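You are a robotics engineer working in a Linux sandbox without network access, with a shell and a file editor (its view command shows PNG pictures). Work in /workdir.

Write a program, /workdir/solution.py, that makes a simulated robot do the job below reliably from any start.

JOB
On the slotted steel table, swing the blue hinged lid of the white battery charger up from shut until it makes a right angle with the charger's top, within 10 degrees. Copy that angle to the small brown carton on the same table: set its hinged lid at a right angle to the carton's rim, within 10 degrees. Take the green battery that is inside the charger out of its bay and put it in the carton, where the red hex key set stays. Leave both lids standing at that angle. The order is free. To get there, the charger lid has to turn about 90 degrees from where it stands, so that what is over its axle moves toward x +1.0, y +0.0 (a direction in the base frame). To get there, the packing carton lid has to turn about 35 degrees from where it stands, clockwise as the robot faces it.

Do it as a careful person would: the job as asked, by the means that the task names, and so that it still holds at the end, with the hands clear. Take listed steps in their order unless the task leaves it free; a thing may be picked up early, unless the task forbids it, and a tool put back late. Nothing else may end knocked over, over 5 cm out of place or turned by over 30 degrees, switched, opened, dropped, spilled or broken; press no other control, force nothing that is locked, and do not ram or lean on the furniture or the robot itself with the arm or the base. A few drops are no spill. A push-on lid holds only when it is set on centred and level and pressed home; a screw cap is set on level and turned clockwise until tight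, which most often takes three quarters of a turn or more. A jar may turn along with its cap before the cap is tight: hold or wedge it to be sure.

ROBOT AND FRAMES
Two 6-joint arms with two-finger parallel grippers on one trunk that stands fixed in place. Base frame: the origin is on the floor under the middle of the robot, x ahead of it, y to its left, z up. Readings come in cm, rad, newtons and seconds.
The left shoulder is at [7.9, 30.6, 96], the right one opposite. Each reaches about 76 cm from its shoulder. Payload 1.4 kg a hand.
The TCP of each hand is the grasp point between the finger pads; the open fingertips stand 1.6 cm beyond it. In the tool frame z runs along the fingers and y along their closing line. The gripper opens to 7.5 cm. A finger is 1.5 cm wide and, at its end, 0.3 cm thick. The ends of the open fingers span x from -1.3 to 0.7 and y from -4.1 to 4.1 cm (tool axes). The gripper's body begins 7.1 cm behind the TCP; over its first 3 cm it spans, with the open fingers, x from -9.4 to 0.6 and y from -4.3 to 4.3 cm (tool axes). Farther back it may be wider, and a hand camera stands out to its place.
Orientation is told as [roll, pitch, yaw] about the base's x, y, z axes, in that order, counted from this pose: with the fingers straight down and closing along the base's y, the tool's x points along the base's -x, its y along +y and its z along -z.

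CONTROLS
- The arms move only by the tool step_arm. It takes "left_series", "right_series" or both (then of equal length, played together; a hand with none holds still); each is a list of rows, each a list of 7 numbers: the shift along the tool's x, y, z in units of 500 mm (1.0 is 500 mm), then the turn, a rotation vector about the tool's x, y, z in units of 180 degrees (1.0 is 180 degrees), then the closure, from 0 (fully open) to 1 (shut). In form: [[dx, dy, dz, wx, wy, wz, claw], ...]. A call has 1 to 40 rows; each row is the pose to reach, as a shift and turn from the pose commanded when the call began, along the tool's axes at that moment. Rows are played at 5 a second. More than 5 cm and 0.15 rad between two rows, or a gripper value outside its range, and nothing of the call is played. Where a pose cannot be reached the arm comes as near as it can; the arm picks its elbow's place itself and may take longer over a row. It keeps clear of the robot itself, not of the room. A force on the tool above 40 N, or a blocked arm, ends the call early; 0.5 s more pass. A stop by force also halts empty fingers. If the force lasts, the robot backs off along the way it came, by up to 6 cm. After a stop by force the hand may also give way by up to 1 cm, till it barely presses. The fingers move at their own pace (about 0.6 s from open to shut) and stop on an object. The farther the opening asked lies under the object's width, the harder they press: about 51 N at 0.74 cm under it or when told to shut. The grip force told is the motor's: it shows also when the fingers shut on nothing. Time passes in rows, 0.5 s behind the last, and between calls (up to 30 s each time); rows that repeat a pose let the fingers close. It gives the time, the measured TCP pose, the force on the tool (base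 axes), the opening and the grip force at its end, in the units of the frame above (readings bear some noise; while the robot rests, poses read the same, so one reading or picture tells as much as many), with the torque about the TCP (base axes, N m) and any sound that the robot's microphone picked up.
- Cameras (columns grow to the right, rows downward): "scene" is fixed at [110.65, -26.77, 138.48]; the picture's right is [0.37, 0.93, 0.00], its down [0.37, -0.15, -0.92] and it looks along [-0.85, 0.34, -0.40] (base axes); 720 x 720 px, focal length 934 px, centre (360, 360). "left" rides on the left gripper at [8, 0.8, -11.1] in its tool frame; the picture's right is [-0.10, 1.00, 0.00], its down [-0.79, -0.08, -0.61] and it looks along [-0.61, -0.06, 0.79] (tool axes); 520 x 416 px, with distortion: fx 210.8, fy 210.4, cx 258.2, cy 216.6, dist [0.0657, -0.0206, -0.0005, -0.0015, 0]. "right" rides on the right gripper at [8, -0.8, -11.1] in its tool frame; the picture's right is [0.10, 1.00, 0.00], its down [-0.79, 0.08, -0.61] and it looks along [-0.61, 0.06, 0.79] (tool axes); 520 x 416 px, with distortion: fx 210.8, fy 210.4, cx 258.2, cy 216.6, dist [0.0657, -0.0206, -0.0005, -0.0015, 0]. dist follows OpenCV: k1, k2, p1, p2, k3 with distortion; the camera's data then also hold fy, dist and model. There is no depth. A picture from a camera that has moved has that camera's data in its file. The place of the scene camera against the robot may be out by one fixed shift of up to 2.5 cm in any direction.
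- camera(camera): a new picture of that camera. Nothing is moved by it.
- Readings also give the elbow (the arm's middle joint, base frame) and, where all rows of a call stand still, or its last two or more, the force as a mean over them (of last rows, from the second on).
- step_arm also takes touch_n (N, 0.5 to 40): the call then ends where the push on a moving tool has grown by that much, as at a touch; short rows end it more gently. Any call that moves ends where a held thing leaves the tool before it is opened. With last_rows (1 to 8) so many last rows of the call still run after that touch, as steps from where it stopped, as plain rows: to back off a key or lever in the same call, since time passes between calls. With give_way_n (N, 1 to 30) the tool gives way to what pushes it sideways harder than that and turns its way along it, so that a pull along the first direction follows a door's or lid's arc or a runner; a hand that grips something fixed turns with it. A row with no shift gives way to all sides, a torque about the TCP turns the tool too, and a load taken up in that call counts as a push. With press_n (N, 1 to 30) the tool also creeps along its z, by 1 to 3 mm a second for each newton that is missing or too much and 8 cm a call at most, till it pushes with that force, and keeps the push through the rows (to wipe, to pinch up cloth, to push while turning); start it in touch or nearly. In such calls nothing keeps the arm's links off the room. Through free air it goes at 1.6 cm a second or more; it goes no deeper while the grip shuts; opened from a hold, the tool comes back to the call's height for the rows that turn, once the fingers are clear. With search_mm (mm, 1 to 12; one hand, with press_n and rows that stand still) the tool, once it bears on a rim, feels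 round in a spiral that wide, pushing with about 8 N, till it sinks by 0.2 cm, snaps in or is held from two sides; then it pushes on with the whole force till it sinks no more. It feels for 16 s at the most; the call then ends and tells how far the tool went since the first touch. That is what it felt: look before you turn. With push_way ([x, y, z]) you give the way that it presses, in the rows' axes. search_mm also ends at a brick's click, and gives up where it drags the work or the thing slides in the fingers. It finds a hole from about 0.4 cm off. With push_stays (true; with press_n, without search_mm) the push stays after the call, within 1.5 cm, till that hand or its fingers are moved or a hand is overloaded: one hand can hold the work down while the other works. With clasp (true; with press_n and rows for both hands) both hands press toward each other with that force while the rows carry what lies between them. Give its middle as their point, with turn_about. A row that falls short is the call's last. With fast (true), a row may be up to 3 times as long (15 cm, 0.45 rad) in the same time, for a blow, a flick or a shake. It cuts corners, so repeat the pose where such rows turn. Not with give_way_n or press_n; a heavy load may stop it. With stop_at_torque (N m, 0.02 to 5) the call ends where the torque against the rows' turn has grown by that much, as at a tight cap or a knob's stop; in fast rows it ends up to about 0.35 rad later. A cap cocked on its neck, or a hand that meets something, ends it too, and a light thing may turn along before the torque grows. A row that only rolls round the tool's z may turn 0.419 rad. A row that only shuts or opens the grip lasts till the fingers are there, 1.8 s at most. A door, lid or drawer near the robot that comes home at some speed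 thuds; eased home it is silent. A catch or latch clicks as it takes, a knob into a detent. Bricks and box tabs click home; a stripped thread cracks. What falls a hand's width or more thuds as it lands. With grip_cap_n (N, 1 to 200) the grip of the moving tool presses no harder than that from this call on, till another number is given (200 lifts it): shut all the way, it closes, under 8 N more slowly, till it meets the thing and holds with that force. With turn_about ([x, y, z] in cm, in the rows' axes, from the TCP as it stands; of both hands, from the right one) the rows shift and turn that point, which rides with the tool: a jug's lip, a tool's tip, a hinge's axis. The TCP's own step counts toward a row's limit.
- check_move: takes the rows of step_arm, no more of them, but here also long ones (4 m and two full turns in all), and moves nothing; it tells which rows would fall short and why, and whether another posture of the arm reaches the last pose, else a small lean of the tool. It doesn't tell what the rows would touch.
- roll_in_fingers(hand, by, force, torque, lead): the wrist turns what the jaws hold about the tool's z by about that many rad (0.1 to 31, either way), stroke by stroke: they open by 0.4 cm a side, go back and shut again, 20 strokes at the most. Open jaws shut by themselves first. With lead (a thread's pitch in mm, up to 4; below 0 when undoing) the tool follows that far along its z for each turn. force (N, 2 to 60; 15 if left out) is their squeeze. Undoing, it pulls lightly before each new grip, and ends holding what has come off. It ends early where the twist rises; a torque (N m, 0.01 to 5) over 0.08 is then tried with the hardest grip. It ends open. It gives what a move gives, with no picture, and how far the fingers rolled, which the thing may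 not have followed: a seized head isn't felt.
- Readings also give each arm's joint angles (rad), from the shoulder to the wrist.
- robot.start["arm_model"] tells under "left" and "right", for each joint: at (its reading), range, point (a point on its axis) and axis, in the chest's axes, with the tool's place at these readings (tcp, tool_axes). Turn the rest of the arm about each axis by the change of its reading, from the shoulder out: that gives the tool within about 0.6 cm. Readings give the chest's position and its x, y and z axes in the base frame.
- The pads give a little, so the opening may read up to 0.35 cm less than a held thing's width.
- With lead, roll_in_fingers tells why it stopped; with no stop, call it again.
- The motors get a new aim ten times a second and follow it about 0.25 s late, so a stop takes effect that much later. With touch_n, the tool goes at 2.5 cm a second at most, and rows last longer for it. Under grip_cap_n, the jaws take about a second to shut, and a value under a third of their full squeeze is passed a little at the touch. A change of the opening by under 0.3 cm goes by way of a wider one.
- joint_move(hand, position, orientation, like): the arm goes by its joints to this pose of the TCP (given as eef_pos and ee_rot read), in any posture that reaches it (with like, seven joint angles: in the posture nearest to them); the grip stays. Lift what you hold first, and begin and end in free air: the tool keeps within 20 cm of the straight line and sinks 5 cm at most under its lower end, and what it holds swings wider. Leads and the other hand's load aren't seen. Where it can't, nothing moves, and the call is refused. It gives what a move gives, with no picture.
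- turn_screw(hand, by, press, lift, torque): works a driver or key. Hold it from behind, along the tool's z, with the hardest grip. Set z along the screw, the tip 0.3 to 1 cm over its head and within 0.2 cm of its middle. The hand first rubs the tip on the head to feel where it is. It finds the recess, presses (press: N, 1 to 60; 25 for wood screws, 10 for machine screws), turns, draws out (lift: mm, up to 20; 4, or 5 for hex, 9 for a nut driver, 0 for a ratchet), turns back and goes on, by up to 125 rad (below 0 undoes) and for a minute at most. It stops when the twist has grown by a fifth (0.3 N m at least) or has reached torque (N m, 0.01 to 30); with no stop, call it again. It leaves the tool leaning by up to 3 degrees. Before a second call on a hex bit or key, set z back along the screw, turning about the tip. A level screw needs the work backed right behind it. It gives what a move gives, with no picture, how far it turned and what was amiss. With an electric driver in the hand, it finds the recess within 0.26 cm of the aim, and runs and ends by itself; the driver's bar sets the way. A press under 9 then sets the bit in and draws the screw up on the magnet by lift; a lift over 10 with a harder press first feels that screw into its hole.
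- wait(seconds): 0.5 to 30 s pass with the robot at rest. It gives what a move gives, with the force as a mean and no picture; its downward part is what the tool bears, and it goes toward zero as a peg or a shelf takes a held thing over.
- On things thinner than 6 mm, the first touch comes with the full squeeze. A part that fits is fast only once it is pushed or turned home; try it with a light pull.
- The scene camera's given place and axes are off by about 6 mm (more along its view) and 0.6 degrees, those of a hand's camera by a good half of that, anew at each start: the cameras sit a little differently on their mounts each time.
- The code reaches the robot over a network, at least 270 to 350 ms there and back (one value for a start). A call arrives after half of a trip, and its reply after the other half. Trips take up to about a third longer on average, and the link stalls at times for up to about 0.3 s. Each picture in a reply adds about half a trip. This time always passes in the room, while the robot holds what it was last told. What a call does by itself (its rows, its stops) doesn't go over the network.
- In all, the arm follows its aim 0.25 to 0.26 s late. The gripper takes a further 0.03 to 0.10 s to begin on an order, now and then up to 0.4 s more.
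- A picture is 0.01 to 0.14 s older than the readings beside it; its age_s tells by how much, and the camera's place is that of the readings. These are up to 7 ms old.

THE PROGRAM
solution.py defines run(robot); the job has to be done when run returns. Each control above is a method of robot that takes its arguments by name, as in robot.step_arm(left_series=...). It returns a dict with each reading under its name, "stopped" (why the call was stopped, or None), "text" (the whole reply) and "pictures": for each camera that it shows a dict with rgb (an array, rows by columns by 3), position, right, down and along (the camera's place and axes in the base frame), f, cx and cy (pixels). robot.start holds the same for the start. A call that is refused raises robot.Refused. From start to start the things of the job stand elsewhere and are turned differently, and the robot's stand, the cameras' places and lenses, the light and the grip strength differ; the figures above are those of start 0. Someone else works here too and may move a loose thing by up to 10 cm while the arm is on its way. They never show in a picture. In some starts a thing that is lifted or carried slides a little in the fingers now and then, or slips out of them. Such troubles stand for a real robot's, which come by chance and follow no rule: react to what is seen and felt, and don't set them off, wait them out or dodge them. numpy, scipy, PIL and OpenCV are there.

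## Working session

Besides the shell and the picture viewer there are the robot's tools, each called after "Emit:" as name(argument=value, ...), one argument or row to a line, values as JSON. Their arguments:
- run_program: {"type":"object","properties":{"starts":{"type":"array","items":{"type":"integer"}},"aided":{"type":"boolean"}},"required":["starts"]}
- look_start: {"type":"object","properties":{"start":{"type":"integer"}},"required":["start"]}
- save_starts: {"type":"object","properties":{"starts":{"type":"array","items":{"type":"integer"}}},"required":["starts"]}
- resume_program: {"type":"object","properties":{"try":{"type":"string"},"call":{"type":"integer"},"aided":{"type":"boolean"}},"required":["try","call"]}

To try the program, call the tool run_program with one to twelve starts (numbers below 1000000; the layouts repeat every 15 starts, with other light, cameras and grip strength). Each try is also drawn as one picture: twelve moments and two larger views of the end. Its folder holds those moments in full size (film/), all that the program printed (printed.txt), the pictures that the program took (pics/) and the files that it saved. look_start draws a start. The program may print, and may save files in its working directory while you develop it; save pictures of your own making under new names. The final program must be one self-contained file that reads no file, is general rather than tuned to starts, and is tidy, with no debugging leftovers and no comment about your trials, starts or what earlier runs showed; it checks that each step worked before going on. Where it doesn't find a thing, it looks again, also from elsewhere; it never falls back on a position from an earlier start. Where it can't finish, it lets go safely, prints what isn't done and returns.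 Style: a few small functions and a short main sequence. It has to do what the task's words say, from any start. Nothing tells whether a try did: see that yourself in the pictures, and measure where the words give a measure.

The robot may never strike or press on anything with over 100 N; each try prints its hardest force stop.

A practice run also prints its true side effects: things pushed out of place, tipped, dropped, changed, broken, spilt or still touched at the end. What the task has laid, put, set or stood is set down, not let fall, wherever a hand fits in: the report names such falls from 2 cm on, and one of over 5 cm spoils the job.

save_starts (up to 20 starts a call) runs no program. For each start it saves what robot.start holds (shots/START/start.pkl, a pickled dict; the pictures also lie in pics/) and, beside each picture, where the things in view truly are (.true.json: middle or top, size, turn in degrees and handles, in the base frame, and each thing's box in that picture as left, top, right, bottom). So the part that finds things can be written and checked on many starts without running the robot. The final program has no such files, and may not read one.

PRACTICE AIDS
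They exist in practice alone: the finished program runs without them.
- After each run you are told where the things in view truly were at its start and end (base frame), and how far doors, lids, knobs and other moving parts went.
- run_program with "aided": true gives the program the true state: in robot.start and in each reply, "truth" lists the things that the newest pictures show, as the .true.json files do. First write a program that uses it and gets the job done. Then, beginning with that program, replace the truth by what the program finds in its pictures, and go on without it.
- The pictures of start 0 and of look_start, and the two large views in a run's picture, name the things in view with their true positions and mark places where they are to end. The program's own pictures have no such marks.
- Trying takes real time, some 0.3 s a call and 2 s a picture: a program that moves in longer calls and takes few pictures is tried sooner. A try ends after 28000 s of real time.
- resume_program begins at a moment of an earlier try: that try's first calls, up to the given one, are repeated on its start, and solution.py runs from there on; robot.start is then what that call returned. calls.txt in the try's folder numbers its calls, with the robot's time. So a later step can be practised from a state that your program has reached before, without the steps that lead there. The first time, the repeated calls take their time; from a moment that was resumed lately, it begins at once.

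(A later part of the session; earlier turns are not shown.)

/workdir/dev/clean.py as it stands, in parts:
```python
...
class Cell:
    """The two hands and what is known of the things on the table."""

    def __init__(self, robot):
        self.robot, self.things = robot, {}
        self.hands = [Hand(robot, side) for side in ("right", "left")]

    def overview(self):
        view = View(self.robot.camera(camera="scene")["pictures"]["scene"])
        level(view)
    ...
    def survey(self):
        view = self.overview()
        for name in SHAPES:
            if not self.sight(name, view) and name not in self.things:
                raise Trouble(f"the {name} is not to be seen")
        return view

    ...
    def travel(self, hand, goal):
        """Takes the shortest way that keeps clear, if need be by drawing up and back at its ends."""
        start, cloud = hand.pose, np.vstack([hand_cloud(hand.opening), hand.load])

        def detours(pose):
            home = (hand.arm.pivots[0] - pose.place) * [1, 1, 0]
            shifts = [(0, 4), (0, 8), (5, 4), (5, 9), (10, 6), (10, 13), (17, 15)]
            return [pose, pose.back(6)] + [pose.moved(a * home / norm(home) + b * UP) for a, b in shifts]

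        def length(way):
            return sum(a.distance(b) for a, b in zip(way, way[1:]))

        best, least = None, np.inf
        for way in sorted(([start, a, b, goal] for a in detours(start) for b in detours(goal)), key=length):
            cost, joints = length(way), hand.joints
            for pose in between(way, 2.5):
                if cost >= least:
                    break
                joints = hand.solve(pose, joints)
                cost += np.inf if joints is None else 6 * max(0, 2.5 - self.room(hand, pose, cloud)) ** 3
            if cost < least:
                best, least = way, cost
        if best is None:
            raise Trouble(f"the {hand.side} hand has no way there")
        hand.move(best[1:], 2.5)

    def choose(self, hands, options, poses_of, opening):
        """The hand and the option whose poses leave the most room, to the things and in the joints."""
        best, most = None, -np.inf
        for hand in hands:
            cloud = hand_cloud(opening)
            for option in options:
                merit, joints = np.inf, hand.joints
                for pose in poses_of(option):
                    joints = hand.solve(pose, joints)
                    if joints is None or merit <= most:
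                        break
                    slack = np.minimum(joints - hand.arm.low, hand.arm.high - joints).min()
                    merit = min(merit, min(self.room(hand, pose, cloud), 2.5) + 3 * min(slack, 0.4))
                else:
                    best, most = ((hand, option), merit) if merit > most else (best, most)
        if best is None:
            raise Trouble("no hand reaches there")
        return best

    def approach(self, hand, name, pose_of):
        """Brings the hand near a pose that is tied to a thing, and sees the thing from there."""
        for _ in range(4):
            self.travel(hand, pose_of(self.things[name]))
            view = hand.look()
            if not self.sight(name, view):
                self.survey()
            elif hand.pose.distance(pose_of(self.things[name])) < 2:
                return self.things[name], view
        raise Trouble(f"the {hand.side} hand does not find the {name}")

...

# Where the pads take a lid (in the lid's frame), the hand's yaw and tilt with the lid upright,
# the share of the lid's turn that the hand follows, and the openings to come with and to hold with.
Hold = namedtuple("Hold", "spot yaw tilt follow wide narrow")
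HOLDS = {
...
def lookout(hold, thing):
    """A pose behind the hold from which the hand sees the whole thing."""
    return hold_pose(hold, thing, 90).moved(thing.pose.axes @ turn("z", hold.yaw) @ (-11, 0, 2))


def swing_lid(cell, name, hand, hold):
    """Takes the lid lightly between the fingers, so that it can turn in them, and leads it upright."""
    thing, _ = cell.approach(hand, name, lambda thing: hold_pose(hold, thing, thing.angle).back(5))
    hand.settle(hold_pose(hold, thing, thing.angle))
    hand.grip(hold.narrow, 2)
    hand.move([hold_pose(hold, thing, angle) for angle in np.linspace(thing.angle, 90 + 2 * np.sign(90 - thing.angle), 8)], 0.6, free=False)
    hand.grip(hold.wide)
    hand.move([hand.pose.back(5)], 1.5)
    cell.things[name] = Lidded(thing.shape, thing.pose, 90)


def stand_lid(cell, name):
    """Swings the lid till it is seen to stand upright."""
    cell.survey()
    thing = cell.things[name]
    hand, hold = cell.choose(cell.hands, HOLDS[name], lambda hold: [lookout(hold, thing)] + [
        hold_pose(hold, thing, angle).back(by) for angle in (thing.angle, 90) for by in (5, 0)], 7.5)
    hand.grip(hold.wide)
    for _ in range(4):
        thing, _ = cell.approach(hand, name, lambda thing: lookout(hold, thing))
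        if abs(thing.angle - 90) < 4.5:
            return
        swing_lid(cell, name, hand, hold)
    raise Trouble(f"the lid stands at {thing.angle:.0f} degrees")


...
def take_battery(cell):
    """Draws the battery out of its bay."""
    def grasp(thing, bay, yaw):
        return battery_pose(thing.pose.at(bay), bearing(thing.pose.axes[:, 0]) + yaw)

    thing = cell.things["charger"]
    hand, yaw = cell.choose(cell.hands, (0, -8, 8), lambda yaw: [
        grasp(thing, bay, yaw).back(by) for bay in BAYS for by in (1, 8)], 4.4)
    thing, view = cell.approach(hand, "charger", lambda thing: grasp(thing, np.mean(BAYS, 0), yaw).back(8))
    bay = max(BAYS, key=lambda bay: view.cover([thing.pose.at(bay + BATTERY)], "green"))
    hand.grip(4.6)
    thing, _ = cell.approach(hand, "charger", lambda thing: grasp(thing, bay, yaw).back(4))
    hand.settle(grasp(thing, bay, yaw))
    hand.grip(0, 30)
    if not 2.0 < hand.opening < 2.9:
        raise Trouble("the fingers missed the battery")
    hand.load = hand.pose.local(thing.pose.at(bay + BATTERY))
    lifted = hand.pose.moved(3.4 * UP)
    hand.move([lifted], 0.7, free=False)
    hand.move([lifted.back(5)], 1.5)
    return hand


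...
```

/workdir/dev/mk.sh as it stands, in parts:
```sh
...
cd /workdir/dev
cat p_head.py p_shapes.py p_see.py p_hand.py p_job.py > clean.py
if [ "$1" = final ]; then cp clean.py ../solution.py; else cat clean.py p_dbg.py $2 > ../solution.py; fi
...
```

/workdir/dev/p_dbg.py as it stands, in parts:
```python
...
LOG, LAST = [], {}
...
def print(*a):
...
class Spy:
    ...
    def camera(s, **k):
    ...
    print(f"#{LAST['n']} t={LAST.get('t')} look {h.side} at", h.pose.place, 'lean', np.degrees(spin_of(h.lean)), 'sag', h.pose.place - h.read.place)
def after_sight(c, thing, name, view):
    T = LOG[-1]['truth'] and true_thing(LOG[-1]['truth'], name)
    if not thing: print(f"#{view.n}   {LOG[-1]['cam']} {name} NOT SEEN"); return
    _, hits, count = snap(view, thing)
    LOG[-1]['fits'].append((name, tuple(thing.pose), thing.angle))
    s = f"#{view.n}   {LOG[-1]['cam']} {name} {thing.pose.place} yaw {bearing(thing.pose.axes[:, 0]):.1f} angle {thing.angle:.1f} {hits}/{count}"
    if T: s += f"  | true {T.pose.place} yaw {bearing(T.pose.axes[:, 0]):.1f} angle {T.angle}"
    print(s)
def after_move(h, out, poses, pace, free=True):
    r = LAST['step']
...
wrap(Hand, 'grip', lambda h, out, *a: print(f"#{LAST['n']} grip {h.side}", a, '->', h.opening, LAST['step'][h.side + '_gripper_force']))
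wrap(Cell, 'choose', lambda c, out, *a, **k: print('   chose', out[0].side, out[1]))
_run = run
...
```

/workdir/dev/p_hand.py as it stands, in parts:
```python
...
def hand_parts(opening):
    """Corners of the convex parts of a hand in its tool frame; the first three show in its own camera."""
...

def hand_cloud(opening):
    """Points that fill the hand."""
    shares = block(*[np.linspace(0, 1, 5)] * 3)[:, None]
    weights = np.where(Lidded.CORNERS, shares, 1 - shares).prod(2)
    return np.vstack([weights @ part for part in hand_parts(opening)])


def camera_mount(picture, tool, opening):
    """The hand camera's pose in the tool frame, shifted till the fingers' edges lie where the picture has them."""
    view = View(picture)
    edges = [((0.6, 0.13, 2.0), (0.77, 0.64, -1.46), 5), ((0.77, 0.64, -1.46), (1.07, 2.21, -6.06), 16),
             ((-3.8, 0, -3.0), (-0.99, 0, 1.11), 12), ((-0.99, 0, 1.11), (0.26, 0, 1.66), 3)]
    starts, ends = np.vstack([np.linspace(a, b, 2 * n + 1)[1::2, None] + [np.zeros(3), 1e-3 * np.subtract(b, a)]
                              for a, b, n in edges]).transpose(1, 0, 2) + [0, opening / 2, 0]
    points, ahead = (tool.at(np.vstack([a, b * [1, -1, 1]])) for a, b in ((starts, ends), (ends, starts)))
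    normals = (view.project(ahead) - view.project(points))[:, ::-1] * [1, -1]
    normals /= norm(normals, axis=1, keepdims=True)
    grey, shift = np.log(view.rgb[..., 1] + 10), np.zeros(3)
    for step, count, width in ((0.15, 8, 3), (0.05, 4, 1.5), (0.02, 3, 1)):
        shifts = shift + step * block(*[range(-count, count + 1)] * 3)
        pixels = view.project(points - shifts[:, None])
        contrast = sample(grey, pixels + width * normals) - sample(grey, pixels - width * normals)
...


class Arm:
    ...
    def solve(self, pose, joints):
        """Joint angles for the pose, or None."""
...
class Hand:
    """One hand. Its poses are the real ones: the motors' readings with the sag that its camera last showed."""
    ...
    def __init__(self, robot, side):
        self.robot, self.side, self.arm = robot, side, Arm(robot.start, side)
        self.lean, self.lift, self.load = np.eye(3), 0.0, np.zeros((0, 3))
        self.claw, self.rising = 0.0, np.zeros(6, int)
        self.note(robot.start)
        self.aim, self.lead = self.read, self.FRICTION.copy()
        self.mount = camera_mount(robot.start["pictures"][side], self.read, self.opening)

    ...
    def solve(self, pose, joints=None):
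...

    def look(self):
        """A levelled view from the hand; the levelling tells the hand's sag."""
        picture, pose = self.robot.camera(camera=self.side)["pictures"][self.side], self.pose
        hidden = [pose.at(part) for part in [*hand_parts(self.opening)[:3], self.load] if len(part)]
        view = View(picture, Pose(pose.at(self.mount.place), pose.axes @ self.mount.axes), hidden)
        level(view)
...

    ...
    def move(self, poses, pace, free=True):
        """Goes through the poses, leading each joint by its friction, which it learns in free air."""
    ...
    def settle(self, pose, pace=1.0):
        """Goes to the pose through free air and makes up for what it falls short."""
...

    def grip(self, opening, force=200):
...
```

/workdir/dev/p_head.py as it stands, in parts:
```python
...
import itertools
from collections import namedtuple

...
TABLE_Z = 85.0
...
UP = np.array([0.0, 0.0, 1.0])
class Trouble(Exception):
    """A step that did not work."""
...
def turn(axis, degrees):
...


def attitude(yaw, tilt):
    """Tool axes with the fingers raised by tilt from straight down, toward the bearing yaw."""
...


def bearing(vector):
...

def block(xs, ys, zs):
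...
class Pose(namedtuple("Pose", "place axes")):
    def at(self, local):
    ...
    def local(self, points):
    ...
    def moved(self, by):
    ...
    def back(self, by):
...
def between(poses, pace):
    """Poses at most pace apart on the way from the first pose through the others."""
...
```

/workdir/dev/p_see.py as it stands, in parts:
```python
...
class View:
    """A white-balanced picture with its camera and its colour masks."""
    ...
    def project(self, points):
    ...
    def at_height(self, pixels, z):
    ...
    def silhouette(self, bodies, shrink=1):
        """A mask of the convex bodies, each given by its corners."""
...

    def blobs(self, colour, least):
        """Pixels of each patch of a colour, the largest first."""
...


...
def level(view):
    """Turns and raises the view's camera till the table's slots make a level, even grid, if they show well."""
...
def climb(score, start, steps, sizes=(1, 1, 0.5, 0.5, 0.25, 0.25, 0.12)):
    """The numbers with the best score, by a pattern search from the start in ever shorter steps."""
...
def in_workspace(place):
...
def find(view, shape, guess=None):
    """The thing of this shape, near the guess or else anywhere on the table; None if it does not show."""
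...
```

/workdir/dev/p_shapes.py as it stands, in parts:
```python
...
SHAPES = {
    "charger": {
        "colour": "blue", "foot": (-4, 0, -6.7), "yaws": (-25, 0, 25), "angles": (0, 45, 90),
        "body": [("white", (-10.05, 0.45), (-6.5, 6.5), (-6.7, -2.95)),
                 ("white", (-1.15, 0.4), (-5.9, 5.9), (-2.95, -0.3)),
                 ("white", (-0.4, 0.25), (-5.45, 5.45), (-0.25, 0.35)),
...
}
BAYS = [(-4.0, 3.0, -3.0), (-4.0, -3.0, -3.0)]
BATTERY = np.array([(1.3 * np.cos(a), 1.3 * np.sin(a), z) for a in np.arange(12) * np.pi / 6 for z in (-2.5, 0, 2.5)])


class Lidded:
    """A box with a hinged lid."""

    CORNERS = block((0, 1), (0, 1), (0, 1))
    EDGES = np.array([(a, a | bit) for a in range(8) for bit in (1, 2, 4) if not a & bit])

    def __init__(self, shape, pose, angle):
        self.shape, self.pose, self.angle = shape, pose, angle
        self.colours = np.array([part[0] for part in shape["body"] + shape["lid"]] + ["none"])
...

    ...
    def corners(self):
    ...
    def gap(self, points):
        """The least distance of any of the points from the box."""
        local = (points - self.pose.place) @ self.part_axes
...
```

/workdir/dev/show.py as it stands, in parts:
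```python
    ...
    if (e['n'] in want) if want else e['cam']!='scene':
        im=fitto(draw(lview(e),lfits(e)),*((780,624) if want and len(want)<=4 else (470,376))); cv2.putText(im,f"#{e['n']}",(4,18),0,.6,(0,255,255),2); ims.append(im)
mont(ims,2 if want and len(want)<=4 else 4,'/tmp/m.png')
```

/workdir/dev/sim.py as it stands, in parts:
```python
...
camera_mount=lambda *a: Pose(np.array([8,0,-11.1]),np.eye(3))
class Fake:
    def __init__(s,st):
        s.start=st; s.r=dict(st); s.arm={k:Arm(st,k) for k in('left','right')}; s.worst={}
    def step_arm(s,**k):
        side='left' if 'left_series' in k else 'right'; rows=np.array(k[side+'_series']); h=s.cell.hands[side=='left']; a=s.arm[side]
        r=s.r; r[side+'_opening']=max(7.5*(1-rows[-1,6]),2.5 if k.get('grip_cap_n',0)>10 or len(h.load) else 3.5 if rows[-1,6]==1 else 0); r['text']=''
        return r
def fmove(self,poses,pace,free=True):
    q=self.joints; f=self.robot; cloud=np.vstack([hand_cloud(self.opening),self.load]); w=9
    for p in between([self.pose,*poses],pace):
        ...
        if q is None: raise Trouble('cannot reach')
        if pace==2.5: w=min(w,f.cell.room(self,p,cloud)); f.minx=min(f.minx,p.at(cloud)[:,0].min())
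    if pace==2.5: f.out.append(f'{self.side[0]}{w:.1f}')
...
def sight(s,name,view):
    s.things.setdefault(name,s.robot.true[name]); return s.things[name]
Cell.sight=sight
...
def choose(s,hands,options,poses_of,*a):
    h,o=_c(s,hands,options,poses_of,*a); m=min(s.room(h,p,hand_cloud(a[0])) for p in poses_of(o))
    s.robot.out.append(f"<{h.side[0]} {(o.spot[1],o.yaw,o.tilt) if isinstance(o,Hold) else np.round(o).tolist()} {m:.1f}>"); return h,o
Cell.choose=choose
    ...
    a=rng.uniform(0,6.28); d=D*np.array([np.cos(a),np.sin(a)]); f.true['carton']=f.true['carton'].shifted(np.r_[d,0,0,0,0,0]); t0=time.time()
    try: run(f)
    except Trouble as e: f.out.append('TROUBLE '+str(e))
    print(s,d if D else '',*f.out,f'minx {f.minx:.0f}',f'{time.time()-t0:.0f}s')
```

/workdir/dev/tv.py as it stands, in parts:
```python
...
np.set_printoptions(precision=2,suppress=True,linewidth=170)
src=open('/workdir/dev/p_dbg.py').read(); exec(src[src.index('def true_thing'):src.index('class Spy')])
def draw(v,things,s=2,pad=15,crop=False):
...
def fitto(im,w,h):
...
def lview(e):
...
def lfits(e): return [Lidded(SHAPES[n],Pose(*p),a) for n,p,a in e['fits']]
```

```bash
cd /workdir/dev; python3 - <<'E'
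s=open('p_shapes.py').read()
a=s.index('BAYS = '); b=s.index('class Lidded')
s=s[:a]+'''BAYS = [(-4.0, 3.0, -3.0), (-4.0, -3.0, -3.0)]

# A battery in a frame at its middle, with the corners of its green label and the hand's (yaw, tilt, place) on it.
LABEL = np.array([(1.3 * np.cos(a), 1.3 * np.sin(a), z) for a in np.arange(12) * np.pi / 6 for z in (-2.5, 1.4)])
STANDING = {"body": [("green", (-1.3, 1.3), (-1.3, 1.3), (-2.5, 2.5))], "lid": [], "label": LABEL, "height": 2.5,
            "grasps": [(yaw, tilt, (-0.6, 0, 1.8)) for yaw in (0, -8, 8, -25, 25, -50, 50) for tilt in (55, 35)]}
LYING = {"body": [("green", (-3, 3), (-1.3, 1.3), (-1.3, 1.3))], "lid": [], "height": 1.3,
         "label": LABEL[:, ::-1] + (0.55, 0, 0),
         "grasps": [(yaw, tilt, (0, 0, 0.6)) for yaw in (0, 180, 90, -90) for tilt in (15, 0, 30, 45)]}


'''+s[b:]
s=s.replace('class Lidded:\n    """A box with a hinged lid."""','class Thing:\n    """Blocks that stand at a pose, some of them on a hinged lid."""').replace('def __init__(self, shape, pose, angle):','def __init__(self, shape, pose, angle=0.0):')
s=s.replace('"""The least distance of any of the points from the box."""','"""The least distance of any of the points from the thing."""')
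s+='''

def filled(corners):
    """Points that fill a body with eight corners."""
    shares = block(*[np.linspace(0, 1, 5)] * 3)[:, None]
    return np.where(Thing.CORNERS, shares, 1 - shares).prod(2) @ corners


def over(thing, points):
    """Which of the points lie over the thing's base."""
    local, (xs, ys, _) = thing.pose.local(points), thing.spans[0]
    return (xs[0] < local[..., 0]) & (local[..., 0] < xs[1]) & (ys[0] < local[..., 1]) & (local[..., 1] < ys[1])
'''
open('p_shapes.py','w').write(s)

s=open('p_see.py').read()
s=s.replace('''    def blobs(self''','''    def share(self, corners, colour):
        """The share of a convex body's picture that has the colour."""
        covered = self.silhouette([corners]) & self.free
        return np.count_nonzero(covered & self.masks[colour]) / max(np.count_nonzero(covered), 40)

    def blobs(self''')
s+='''

def find_keys(view, carton):
    """The band across the carton that the red hex key set takes up, in the carton's frame; None if it does not show."""
    pixels = np.vstack([np.zeros((1, 2)), *view.blobs("red", 20)])
    points = view.at_height(pixels, TABLE_Z + 2.2)
    along = carton.pose.local(points[over(carton, points)])[:, 1]
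    return ("red", (-14, 0), np.percentile(along, (8, 92)) + (-0.5, 0.5), (-6, -2.9)) if len(along) > 60 else None


def loose_battery(view, blob, floor):
    """The battery, standing or lying at this height, that best fits a green patch."""
    def resting(shape, numbers):
        return Thing(shape, Pose(np.r_[numbers[:2], floor + shape["height"]], turn("z", numbers[2])))

    def cover(battery):
        return view.cover([battery.pose.at(battery.shape["label"])], "green")

    x, y, _ = view.at_height(blob.mean(0), floor + 1.6)[0]
    fits = [resting(shape, climb(lambda numbers: cover(resting(shape, numbers)), (x, y, yaw), (0.4, 0.4, step)))
            for shape, yaw, step in ((STANDING, 0, 0), (LYING, 0, 20), (LYING, 60, 20), (LYING, 120, 20))]
    return max(fits, key=cover)


def find_battery(view, charger, last_place):
    """The green battery: in a bay, or else loose near where it was last. A far one that stands is another one."""
    for bay in BAYS:
        if view.share(charger.pose.at(bay + np.maximum(LABEL, (-2, -2, 0.1))), "green") > 0.45:
            return Thing(STANDING, Pose(charger.pose.at(bay), charger.pose.axes))
    if last_place is None:
        return None
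    found = []
    for blob, on_charger in itertools.product(view.blobs("green", 60), (False, True)):
        floor = TABLE_Z + (3.75 if on_charger else 0.1)
        spot = view.at_height(blob.mean(0), floor + 1.6)[0]
        if in_workspace(spot) and over(charger, spot) == on_charger:
            battery = loose_battery(view, blob, floor)
            far = norm((battery.pose.place - last_place)[:2])
            if view.share(battery.pose.at(battery.shape["label"]), "green") > 0.5 and (far < 9 or battery.shape is LYING):
                found.append((far, battery))
    return min(found, key=lambda pair: pair[0])[1] if found else None
'''
open('p_see.py','w').write(s)

s=open('p_hand.py').read()
a=s.index('def hand_cloud'); b=s.index('def camera_mount')
s=s[:a]+s[b:]
s=s.replace('self.lean, self.lift, self.load = np.eye(3), 0.0, np.zeros((0, 3))','self.lean, self.lift, self.load = np.eye(3), 0.0, None')
s=s.replace('''        hidden = [pose.at(part) for part in [*hand_parts(self.opening)[:3], self.load] if len(part)]
''','''        hidden = [pose.at(part) for part in hand_parts(self.opening)[:3] + self.carried()]
''')
s=s.replace('''    def look(self):''','''    def carried(self):
        """Corners of what the hand holds, in its tool frame."""
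        return list(self.load.corners()) if self.load else []

    def cloud(self, opening):
        return np.vstack([filled(part) for part in hand_parts(opening) + self.carried()])

    def look(self):''')
open('p_hand.py','w').write(s)
E
cat > p_job.py <<'E'


# ---------------------------------------------------------------- the cell

class Cell:
    """The two hands and what is known of the things on the table."""

    def __init__(self, robot):
        self.robot, self.hands = robot, [Hand(robot, side) for side in ("right", "left")]
        self.things, self.keys, self.let_go_at, self.chosen = {}, None, None, []

    def overview(self):
        view = View(self.robot.camera(camera="scene")["pictures"]["scene"])
        level(view)
        return view

    def sight(self, name, view):
        """The thing as the view shows it, or None."""
        if name == "battery":
            charger = self.things["charger"]
            charger = self.things["charger"] = find(view, charger.shape, charger) or charger
            thing = find_battery(view, charger, self.let_go_at)
        else:
            thing = name in self.things and find(view, SHAPES[name], self.things[name]) or find(view, SHAPES[name])
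        if thing:
            self.things[name] = thing
        if thing and name == "carton":
            self.keys = find_keys(view, thing) or self.keys
            if self.keys:
                self.things["keys"] = Thing({"body": [self.keys], "lid": []}, thing.pose)
        return thing

    def survey(self):
        """Sees where the charger and the carton stand now, if need be through the hands' cameras."""
        view = self.overview()
        for name in SHAPES:
            seen = self.sight(name, view) or name in self.things
            if not seen and not any(self.sight(name, hand.look()) for hand in self.hands):
                raise Trouble(f"the {name} is not to be seen")
        return view

    def room(self, hand, points):
        """How far points of the hand would be from the table, the trunk, the other hand and the things."""
        other = self.hands[hand is self.hands[0]].pose.at((-3, 0, -8))
        return min(points[:, 2].min() - TABLE_Z, points[:, 0].min() - 7, norm(points - other, axis=1).min() - 11,
                   *(thing.gap(points) for thing in self.things.values()))

    def cheapest(self, hand, ways, cloud):
        """Of (cost, poses, label), the one that costs least once nearness to things and joint limits is added."""
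        best = (np.inf, None)
        for cost, poses, label in sorted(ways, key=lambda way: way[0]):
            joints = hand.joints
            for pose in poses:
                joints = hand.solve(pose, joints) if cost < best[0] else None
                if joints is None:
                    break
                slack = np.minimum(joints - hand.arm.low, hand.arm.high - joints).min()
                cost += 6 * max(0, 2.5 - self.room(hand, pose.at(cloud))) ** 3 + 60 * max(0, 0.4 - slack) ** 2
            else:
                best = (cost, label) if cost < best[0] else best
        return best

    def choose(self, hands, options, poses_of, opening):
        """The hand and the option that suit best; earlier options and untried ones are preferred."""
        def best_of(hand):
            ways = [(4 * k / len(options) + 8 * self.chosen.count((hand, option)), poses_of(option), (hand, option))
                    for k, option in enumerate(options)]
            return self.cheapest(hand, ways, hand.cloud(opening))

        _, choice = min(map(best_of, hands), key=lambda best: best[0])
        if choice is None:
            raise Trouble("no hand reaches there")
        self.chosen.append(choice)
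        return choice

    def travel(self, hand, goal):
        """Takes the shortest way that keeps clear, if need be by drawing up and back at its ends."""
        def detours(pose):
            home = (hand.arm.pivots[0] - pose.place) * (1, 1, 0)
            shifts = [(0, 4), (0, 8), (5, 4), (5, 9), (10, 6), (10, 13), (17, 15)]
            return [pose, pose.back(6)] + [pose.moved(a * home / norm(home) + b * UP) for a, b in shifts]

        ways = [[hand.pose, a, b, goal] for a in detours(hand.pose) for b in detours(goal)]
        ways = [(sum(map(Pose.distance, way, way[1:])), between(way, 2.5), way[1:]) for way in ways]
        _, way = self.cheapest(hand, ways, hand.cloud(hand.opening))
        if way is None:
            raise Trouble(f"the {hand.side} hand has no way there")
        hand.move(way, 2.5)

    def approach(self, hand, name, pose_of):
        """Brings the hand near a pose that is tied to a thing, and gives the thing as seen from there."""
        for _ in range(3):
            self.travel(hand, pose_of(self.things[name]))
            thing = self.sight(name, hand.look())
            if not thing:
                self.survey()
            elif hand.pose.distance(pose_of(thing)) < 2:
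                return thing
        raise Trouble(f"the {hand.side} hand does not find the {name}")

    def park(self, hand):
        rest = Pose(np.array([32, 1.2 * hand.arm.pivots[0, 1], 103]), attitude(0, 25))
        if hand.pose.distance(rest) > 4:
            self.travel(hand, rest)

    def release(self, hand, opening):
        """Opens the fingers and notes where the battery left them."""
        if hand.load:
            self.let_go_at, hand.load = hand.pose.at(hand.load.pose.place), None
        hand.grip(opening)


# ---------------------------------------------------------------- the lids

# Where the pads take a lid (in the lid's frame), the hand's yaw and tilt with the lid upright,
# the share of the lid's turn that the hand follows, and the openings to come with and to hold with.
Hold = namedtuple("Hold", "spot yaw tilt follow wide narrow")
HOLDS = {
    "charger": [Hold((-7.55, 0, 0.1), 0, tilt, (62 - tilt) / 90, 6.0, 0.0) for tilt in (46, 50)],
    "carton": [Hold((-8.5, 9.3 * end, 0), -90 * end + yaw, tilt, 0.8, 7.5, 1.0)
               for yaw in (0, -15, 15, -30, 30, -42, 42) for tilt in (45, 57, 33) for end in (1, -1)],
}


def hold_pose(hold, thing, angle):
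    axes = thing.pose.axes @ turn("y", hold.follow * (angle - 90)) @ attitude(hold.yaw, hold.tilt)
    return Pose(thing.pose.at(turn("y", angle) @ hold.spot) - axes @ (-0.35, 0, 1.0), axes)


def lookout(hold, thing):
    """A pose behind the hold from which the hand sees the whole thing."""
    return hold_pose(hold, thing, 90).moved(thing.pose.axes @ turn("z", hold.yaw) @ (-10, 0, 2))


def swing_lid(cell, name, hand, hold):
    """Takes the lid lightly between the fingers, so that it can turn in them, and leads it upright."""
    thing = cell.approach(hand, name, lambda thing: hold_pose(hold, thing, thing.angle).back(5))
    hand.settle(hold_pose(hold, thing, thing.angle))
    hand.grip(hold.narrow, 2)
    angles = np.linspace(thing.angle, 90 + 0.04 * (90 - thing.angle), 8)
    hand.move([hold_pose(hold, thing, angle) for angle in angles], 0.6, free=False)
    hand.grip(hold.wide)
    hand.move([hand.pose.back(5)], 1.5)
    cell.things[name] = Thing(thing.shape, thing.pose, 90)


def stand_lid(cell, name):
    """Swings the lid till it is seen to stand upright."""
    cell.survey()
    thing = cell.things[name]
    hand, hold = cell.choose(cell.hands, HOLDS[name], lambda hold: [lookout(hold, thing)] + [
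        hold_pose(hold, thing, angle).back(by) for angle in (thing.angle, 90) for by in (5, 0)], 7.5)
    hand.grip(hold.wide)
    for _ in range(3):
        thing = cell.approach(hand, name, lambda thing: lookout(hold, thing))
        if abs(thing.angle - 90) < 4.5:
            return
        swing_lid(cell, name, hand, hold)
    raise Trouble(f"the {name}'s lid does not stay upright")


def check_lid(cell, name):
    """Looks at the lid with the hands out of the way, and sets it again if it has left the upright."""
    for hand in cell.hands:
        cell.park(hand)
    thing = cell.sight(name, cell.overview())
    if not thing or abs(thing.angle - 90) > 6.5:
        stand_lid(cell, name)


# ---------------------------------------------------------------- the battery

def seek_battery(cell, hand):
    """Looks for the battery from where the hand is, from above the table and from several sides."""
    def post(option):
        yaw, distance, height, tilt = option
        return Pose(np.r_[spot[:2], height] - turn("z", ahead + yaw) @ (distance, 0, 0), attitude(ahead + yaw, tilt))

    battery = cell.sight("battery", hand.look()) or cell.sight("battery", cell.survey())
    spot = cell.things["charger"].pose.place if cell.let_go_at is None else cell.let_go_at
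    ahead = bearing(spot - hand.arm.pivots[0])
    for distance in (12, 4, 22):
        if not battery:
            options = list(itertools.product((0, -30, 30), (distance, distance + 4), (102, 98, 106), (20, 35, 50)))
            cell.travel(hand, post(cell.choose([hand], options, lambda option: [post(option)], 7.5)[1]))
            battery = cell.sight("battery", hand.look())
    if not battery:
        raise Trouble("the battery is not to be seen")
    return battery


def pick_battery(cell, battery):
    """Takes the battery between the pads and lifts it straight out; gives the hand that has it."""
    def grasp(option, battery):
        yaw, tilt, place = option
        frame = battery.pose.axes @ turn("z", yaw)
        return Pose(battery.pose.place + frame @ place, frame @ attitude(0, tilt))

    shape = battery.shape
    opening = 4.6 if shape is STANDING else 7.0
    hand, option = cell.choose(cell.hands, shape["grasps"], lambda option: [
        grasp(option, battery).back(by) for by in (7, 3, 0)], opening)
    hand.grip(opening)
    battery = cell.approach(hand, "battery", lambda battery: grasp(option, battery).back(5))
    if battery.shape is not shape:
        raise Trouble("the battery does not rest as it seemed to")
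    hand.settle(grasp(option, battery))
    hand.grip(0, 30)
    if hand.opening < 2:
        raise Trouble("the fingers missed the battery")
    del cell.things["battery"]
    hand.load = Thing(shape, Pose(hand.pose.local(battery.pose.place), hand.pose.axes.T @ battery.pose.axes))
    lifted = hand.pose.moved(3.4 * UP)
    hand.move([lifted], 0.7, free=False)
    hand.move([lifted.back(4)], 1.5)
    return hand


def put_battery(cell, hand, name, spots):
    """Sets the battery down on the best of the spots, which are given in the frame of a thing."""
    def resting(option, thing):
        dip, yaw, spot = option
        axes = attitude(ahead + yaw, tilt - dip)
        middle, lowest = axes @ hand.load.pose.place, (hand.carried()[0] @ axes[2]).min()
        return Pose(thing.pose.at(spot) - np.r_[middle[:2], lowest], axes)

    cell.survey()
    thing, tilt = cell.things[name], np.degrees(np.arccos(min(1, -hand.load.pose.axes[2, 2])))
    ahead = bearing(thing.pose.at(spots[0]) - hand.arm.pivots[0])
    options = list(itertools.product((0, 7, 13), (0, -15, 15, -30, 30, -45), spots))
    _, option = cell.choose([hand], options, lambda option: [
        resting(option, thing).moved(by * UP) for by in (2.5, 5, 8)], 4.6)
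    goal = resting(option, cell.approach(hand, name, lambda thing: resting(option, thing).moved(8 * UP)))
    hand.move([goal.moved(0.8 * UP)], 1.0)
    hand.move([goal.moved(-0.15 * UP)], 0.3, free=False)
    cell.release(hand, hand.opening + 1.8)
    hand.move([hand.pose.moved(9 * UP)], 1.2)


def stow_battery(cell):
    """Brings the battery into the carton, from its bay, from the hand or from where it fell."""
    hand = min(cell.hands, key=lambda hand: (not hand.load, norm(hand.pose.place - cell.things["charger"].pose.place)))
    if not hand.load:
        battery = seek_battery(cell, hand)
        if over(cell.things["carton"], battery.pose.place):
            return
        hand = pick_battery(cell, battery)
    put_battery(cell, hand, "carton", list(itertools.product((-7, -9, -5, -10.5, -3.5), range(-8, 9, 2), [-5.8])))
    if not over(cell.things["carton"], seek_battery(cell, hand).pose.place):
        raise Trouble("the battery is not in the carton")


def clear_hands(cell):
    """Stands a battery that is still held on the table beside the charger, and parks the hands."""
    for hand in cell.hands:
        if hand.load:
            inward = -np.sign(cell.things["charger"].pose.place[1])
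            put_battery(cell, hand, "charger", [(x, inward * y, -6.7) for x in (-4, 0, -8) for y in (11, 14, 17)])
        cell.park(hand)


# ---------------------------------------------------------------- the job

def recover(cell):
    """Opens the hands that hold no battery and draws them back."""
    for hand in cell.hands:
        with suppress(Trouble):
            if hand.load:
                hand.grip(0, 30)
            if hand.claw > 0.1 and not (hand.load and hand.opening > 2):
                cell.release(hand, min(7.5, hand.opening + 2))
                hand.move([hand.pose.back(4)], 1.0)
                hand.grip(7.5)
            elif not hand.load:
                cell.park(hand)


def attempt(cell, step, *arguments, tries=4):
    """Does a step, again after each trouble; tells whether it worked."""
    for _ in range(tries):
        try:
            step(cell, *arguments)
            return True
        except (Trouble, cell.robot.Refused) as trouble:
            print(f"{step.__name__}: {trouble}")
            recover(cell)
    return False


def run(robot):
    cell = Cell(robot)
    opened = attempt(cell, stand_lid, "charger")
    stowed = opened and attempt(cell, stow_battery, tries=7)
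    attempt(cell, clear_hands)
    attempt(cell, stand_lid, "carton")
    done = {f"standing the {name}'s lid upright": attempt(cell, check_lid, name, tries=2) for name in SHAPES}
    done["putting the battery in the carton"] = stowed
    done["clearing the hands"] = attempt(cell, clear_hands)
    for part in done:
        print("Done:" if done[part] else "Not done:", part)
E
sed -i 's/Lidded/Thing/g' p_*.py tv.py sim.py; sed -i 's/^from collections import namedtuple/from collections import namedtuple\nfrom contextlib import suppress/' p_head.py
python3 - <<'E'
s=open('p_dbg.py').read()
s=s.replace('''def after_sight(c, thing, name, view):
''','''def after_sight(c, thing, name, view):
    if name == 'battery':
        T = [(x['centre'], x.get('yaw'), x.get('tilt')) for x in LOG[-1]['truth'] or [] if x['name'] == 'rechargeable battery']
        ch = c.things['charger']; LOG[-1]['fits'].append(('charger', tuple(ch.pose), ch.angle))
        if thing: LOG[-1]['battery'] = thing.pose.at(thing.shape['label'])
        print(f"#{view.n}   {LOG[-1]['cam']} battery", *((thing.pose.place, 'standing' if thing.shape is STANDING else f'lying {bearing(thing.pose.axes[:, 0]):.0f}', 'charger', ch.pose.place, f'{ch.angle:.1f}') if thing else ['NOT SEEN']), '| true', T); return
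''').replace("    print(s)\n","    if name == 'carton' and c.keys: s += f' keys {c.keys[2]}'\n    print(s)\n")
s=s.replace("out[0].side, out[1]))","out[0].side, tuple(out[1])))")
open('p_dbg.py','w').write(s)
s=open('sim.py').read()
s=s.replace('np.vstack([hand_cloud(self.opening),self.load])','self.cloud(self.opening)').replace('f.cell.room(self,p,cloud)','f.cell.room(self,p.at(cloud))').replace('s.room(h,p,hand_cloud(a[0]))','s.room(h,p.at(h.cloud(a[0])))').replace('len(h.load)','h.load and k.get("grip_cap_n")!=200').replace("k.get('grip_cap_n',0)>10","k.get('grip_cap_n',0)==30")
s=s.replace('''    s.things.setdefault(name,s.robot.true[name]); return s.things[name]''','''    if name=='battery':
        ch=s.things['charger']; s.things[name]=Thing(STANDING,Pose(ch.pose.at(BAYS[0]) if s.let_go_at is None else s.let_go_at,ch.pose.axes)); return s.things[name]
    s.things.setdefault(name,s.robot.true[name])
    if name=='carton': s.things['keys']=Thing({'body':[('red',(-14,0),(1,6),(-6,-2.9))],'lid':[]},s.things[name].pose)
    return s.things[name]''').replace('np.round(o).tolist()','o').replace('class Fake:','class Fake:\n    Refused=KeyError').replace("try: run(f)","print=lambda *a: f.out.append(a[0]) if a[0]!='Done:' else 0\n    try: run(f)").replace("    print(s,d","    del print; print(s,d")
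open('sim.py','w').write(s)
s=open('show.py').read()
s=s.replace("im=fitto(draw(lview(e),lfits(e)),","v=lview(e); im=draw(v,lfits(e))\n        if 'battery' in e: cv2.polylines(im,[cv2.convexHull(np.round(v.project(e['battery'])*2+.5).astype(np.int32))],True,(255,0,255),2)\n        im=fitto(im,")
open('show.py','w').write(s)
E
./mk.sh dev; python3 sim.py 0 0
```

```text
878 clean.py
Done: standing the charger's lid upright
Done: standing the carton's lid upright
Done: putting the battery in the carton
Done: clearing the hands
0  <r (0, 0, 46) 0.3> r1.9 r4.0 r3.2 <r (0, 55, (-0.6, 0, 1.8)) 0.3> r2.6 <r (0, 30, (-9, -4, -5.8)) 1.6> r1.9 r6.9 l2.0 <r (9.3, -48, 57) 1.7> r8.7 r3.2 r3.2 r8.0 minx 16 16s
Done: standing the charger's lid upright
Done: standing the carton's lid upright
Done: putting the battery in the carton
Done: clearing the hands
1  <r (0, 0, 46) 0.3> r3.1 r4.0 r3.2 <r (0, 55, (-0.6, 0, 1.8)) 0.3> r2.6 <r (0, 0, (-7, -4, -5.8)) 2.1> r2.9 r5.6 l1.9 <l (9.3, -48, 57) 1.1> l1.1 l1.1 l1.1 l1.1 minx 8 16s
Done: standing the charger's lid upright
Done: standing the carton's lid upright
Done: putting the battery in the carton
Done: clearing the hands
2  <r (0, 0, 46) 0.3> r1.7 r4.0 r3.2 <r (0, 55, (-0.6, 0, 1.8)) 0.3> r2.6 <r (0, 0, (-9, -4, -5.8)) 1.5> r3.1 r6.5 l1.2 <l (9.3, -60, 45) 1.5> l4.6 l2.7 l2.8 l4.0 minx 15 18s
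Done: standing the charger's lid upright
Done: standing the carton's lid upright
Done: putting the battery in the carton
Done: clearing the hands
3  <r (0, 0, 46) 0.3> r1.9 r4.0 r3.2 <r (0, 55, (-0.6, 0, 1.8)) 0.3> r2.6 <r (0, 15, (-7, -4, -5.8)) 2.4> r2.1 r5.8 l1.8 <l (9.3, -48, 57) 1.7> l9.0 l3.2 l3.2 l6.4 minx 16 7s
Done: standing the charger's lid upright
Done: standing the carton's lid upright
Done: putting the battery in the carton
Done: clearing the hands
4  <r (0, 0, 46) 0.3> r1.8 r4.0 r3.2 <r (0, 55, (-0.6, 0, 1.8)) 0.3> r2.6 <r (0, 15, (-7, -4, -5.8)) 2.5> r2.5 r6.4 l1.8 <l (9.3, -48, 57) 1.7> l9.0 l3.2 l3.2 l6.6 minx 16 5s
Done: standing the charger's lid upright
Done: standing the carton's lid upright
Done: putting the battery in the carton
Done: clearing the hands
5  <r (0, 0, 46) 0.3> r1.8 r4.0 r3.2 <r (0, 55, (-0.6, 0, 1.8)) 0.3> r2.6 <r (0, 0, (-7, -4, -5.8)) 2.5> r2.9 r6.9 l1.9 <l (9.3, -48, 57) 1.7> l9.0 l3.2 l3.2 l8.0 minx 16 5s
Done: standing the charger's lid upright
Done: standing the carton's lid upright
Done: putting the battery in the carton
Done: clearing the hands
6  <r (0, 0, 46) 0.3> r1.8 r4.0 r3.2 <r (0, 55, (-0.6, 0, 1.8)) 0.3> r2.6 <r (0, 0, (-7, -4, -5.8)) 2.5> r2.9 r6.6 l1.9 <l (9.3, -48, 57) 1.7> l9.0 l3.2 l3.2 l8.0 minx 16 5s
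Done: standing the charger's lid upright
Done: standing the carton's lid upright
Done: putting the battery in the carton
Done: clearing the hands
7  <r (0, 0, 46) 0.3> r1.9 r4.0 r3.2 <r (0, 55, (-0.6, 0, 1.8)) 0.3> r2.6 <r (0, 0, (-7, -4, -5.8)) 2.5> r2.9 r6.7 l2.0 <l (9.3, -48, 57) 1.7> l9.0 l3.2 l3.2 l8.0 minx 16 8s
Done: standing the charger's lid upright
Done: standing the carton's lid upright
Done: putting the battery in the carton
Done: clearing the hands
8  <r (0, 0, 46) 0.3> r1.8 r4.0 r3.2 <r (0, 55, (-0.6, 0, 1.8)) 0.3> r2.6 <r (0, 15, (-9, -4, -5.8)) 1.6> r2.0 r7.5 l1.4 <l (9.3, -60, 45) 1.5> l7.6 l2.7 l2.8 l5.8 minx 16 20s
Done: standing the charger's lid upright
Done: standing the carton's lid upright
Done: putting the battery in the carton
Done: clearing the hands
9  <r (0, 0, 46) 0.3> r1.9 r4.0 r3.2 <r (0, 55, (-0.6, 0, 1.8)) 0.3> r2.6 <r (0, 30, (-7, -4, -5.8)) 2.5> r2.6 r6.1 l1.9 <r (9.3, -48, 57) 1.7> r9.0 r3.2 r3.2 r8.0 minx 16 10s
Done: standing the charger's lid upright
Done: standing the carton's lid upright
Done: putting the battery in the carton
Done: clearing the hands
10  <r (0, 0, 46) 0.3> r1.6 r4.0 r3.2 <r (0, 55, (-0.6, 0, 1.8)) 0.3> r2.6 <r (0, 0, (-7, -4, -5.8)) 2.5> r3.1 r6.4 l3.8 <l (9.3, -48, 57) 1.7> l9.0 l3.2 l3.2 l7.6 minx 16 7s
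stand_lid: no hand reaches there
stand_lid: no hand reaches there
stand_lid: no hand reaches there
stand_lid: no hand reaches there
check_lid: no hand reaches there
check_lid: no hand reaches there
Done: standing the charger's lid upright
Not done: standing the carton's lid upright
Done: putting the battery in the carton
Done: clearing the hands
11  <r (0, 0, 46) 0.3> r1.9 r4.0 r3.2 <r (0, 55, (-0.6, 0, 1.8)) 0.3> r2.6 <r (0, 0, (-7, -4, -5.8)) 2.5> r2.9 r6.5 l2.0 minx 16 14s
Done: standing the charger's lid upright
Done: standing the carton's lid upright
Done: putting the battery in the carton
Done: clearing the hands
12  <r (0, 0, 46) 0.3> r3.2 r4.0 r3.2 <r (0, 55, (-0.6, 0, 1.8)) 0.3> r2.6 <r (0, 0, (-7, -4, -5.8)) 2.5> r1.8 r6.5 l-0.1 <l (9.3, -48, 57) 1.7> l4.5 l3.2 l3.2 l4.5 minx 11 10s
Done: standing the charger's lid upright
Done: standing the carton's lid upright
Done: putting the battery in the carton
Done: clearing the hands
13  <r (0, 0, 46) 0.3> r1.8 r4.0 r3.2 <r (0, 55, (-0.6, 0, 1.8)) 0.3> r2.6 <r (0, 0, (-7, -4, -5.8)) 2.5> r1.8 r6.1 l-0.1 <l (9.3, -48, 57) 1.7> l6.3 l3.2 l3.2 l5.3 minx 13 8s
Done: standing the charger's lid upright
Done: standing the carton's lid upright
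Done: putting the battery in the carton
Done: clearing the hands
14  <r (0, 0, 46) 0.3> r1.7 r4.0 r3.2 <r (0, 55, (-0.6, 0, 1.8)) 0.3> r2.6 <r (0, 0, (-7, -4, -5.8)) 2.5> r1.8 r6.4 l0.8 <l (9.3, -48, 57) 1.7> l9.0 l3.2 l3.2 l7.2 minx 16 7s
```

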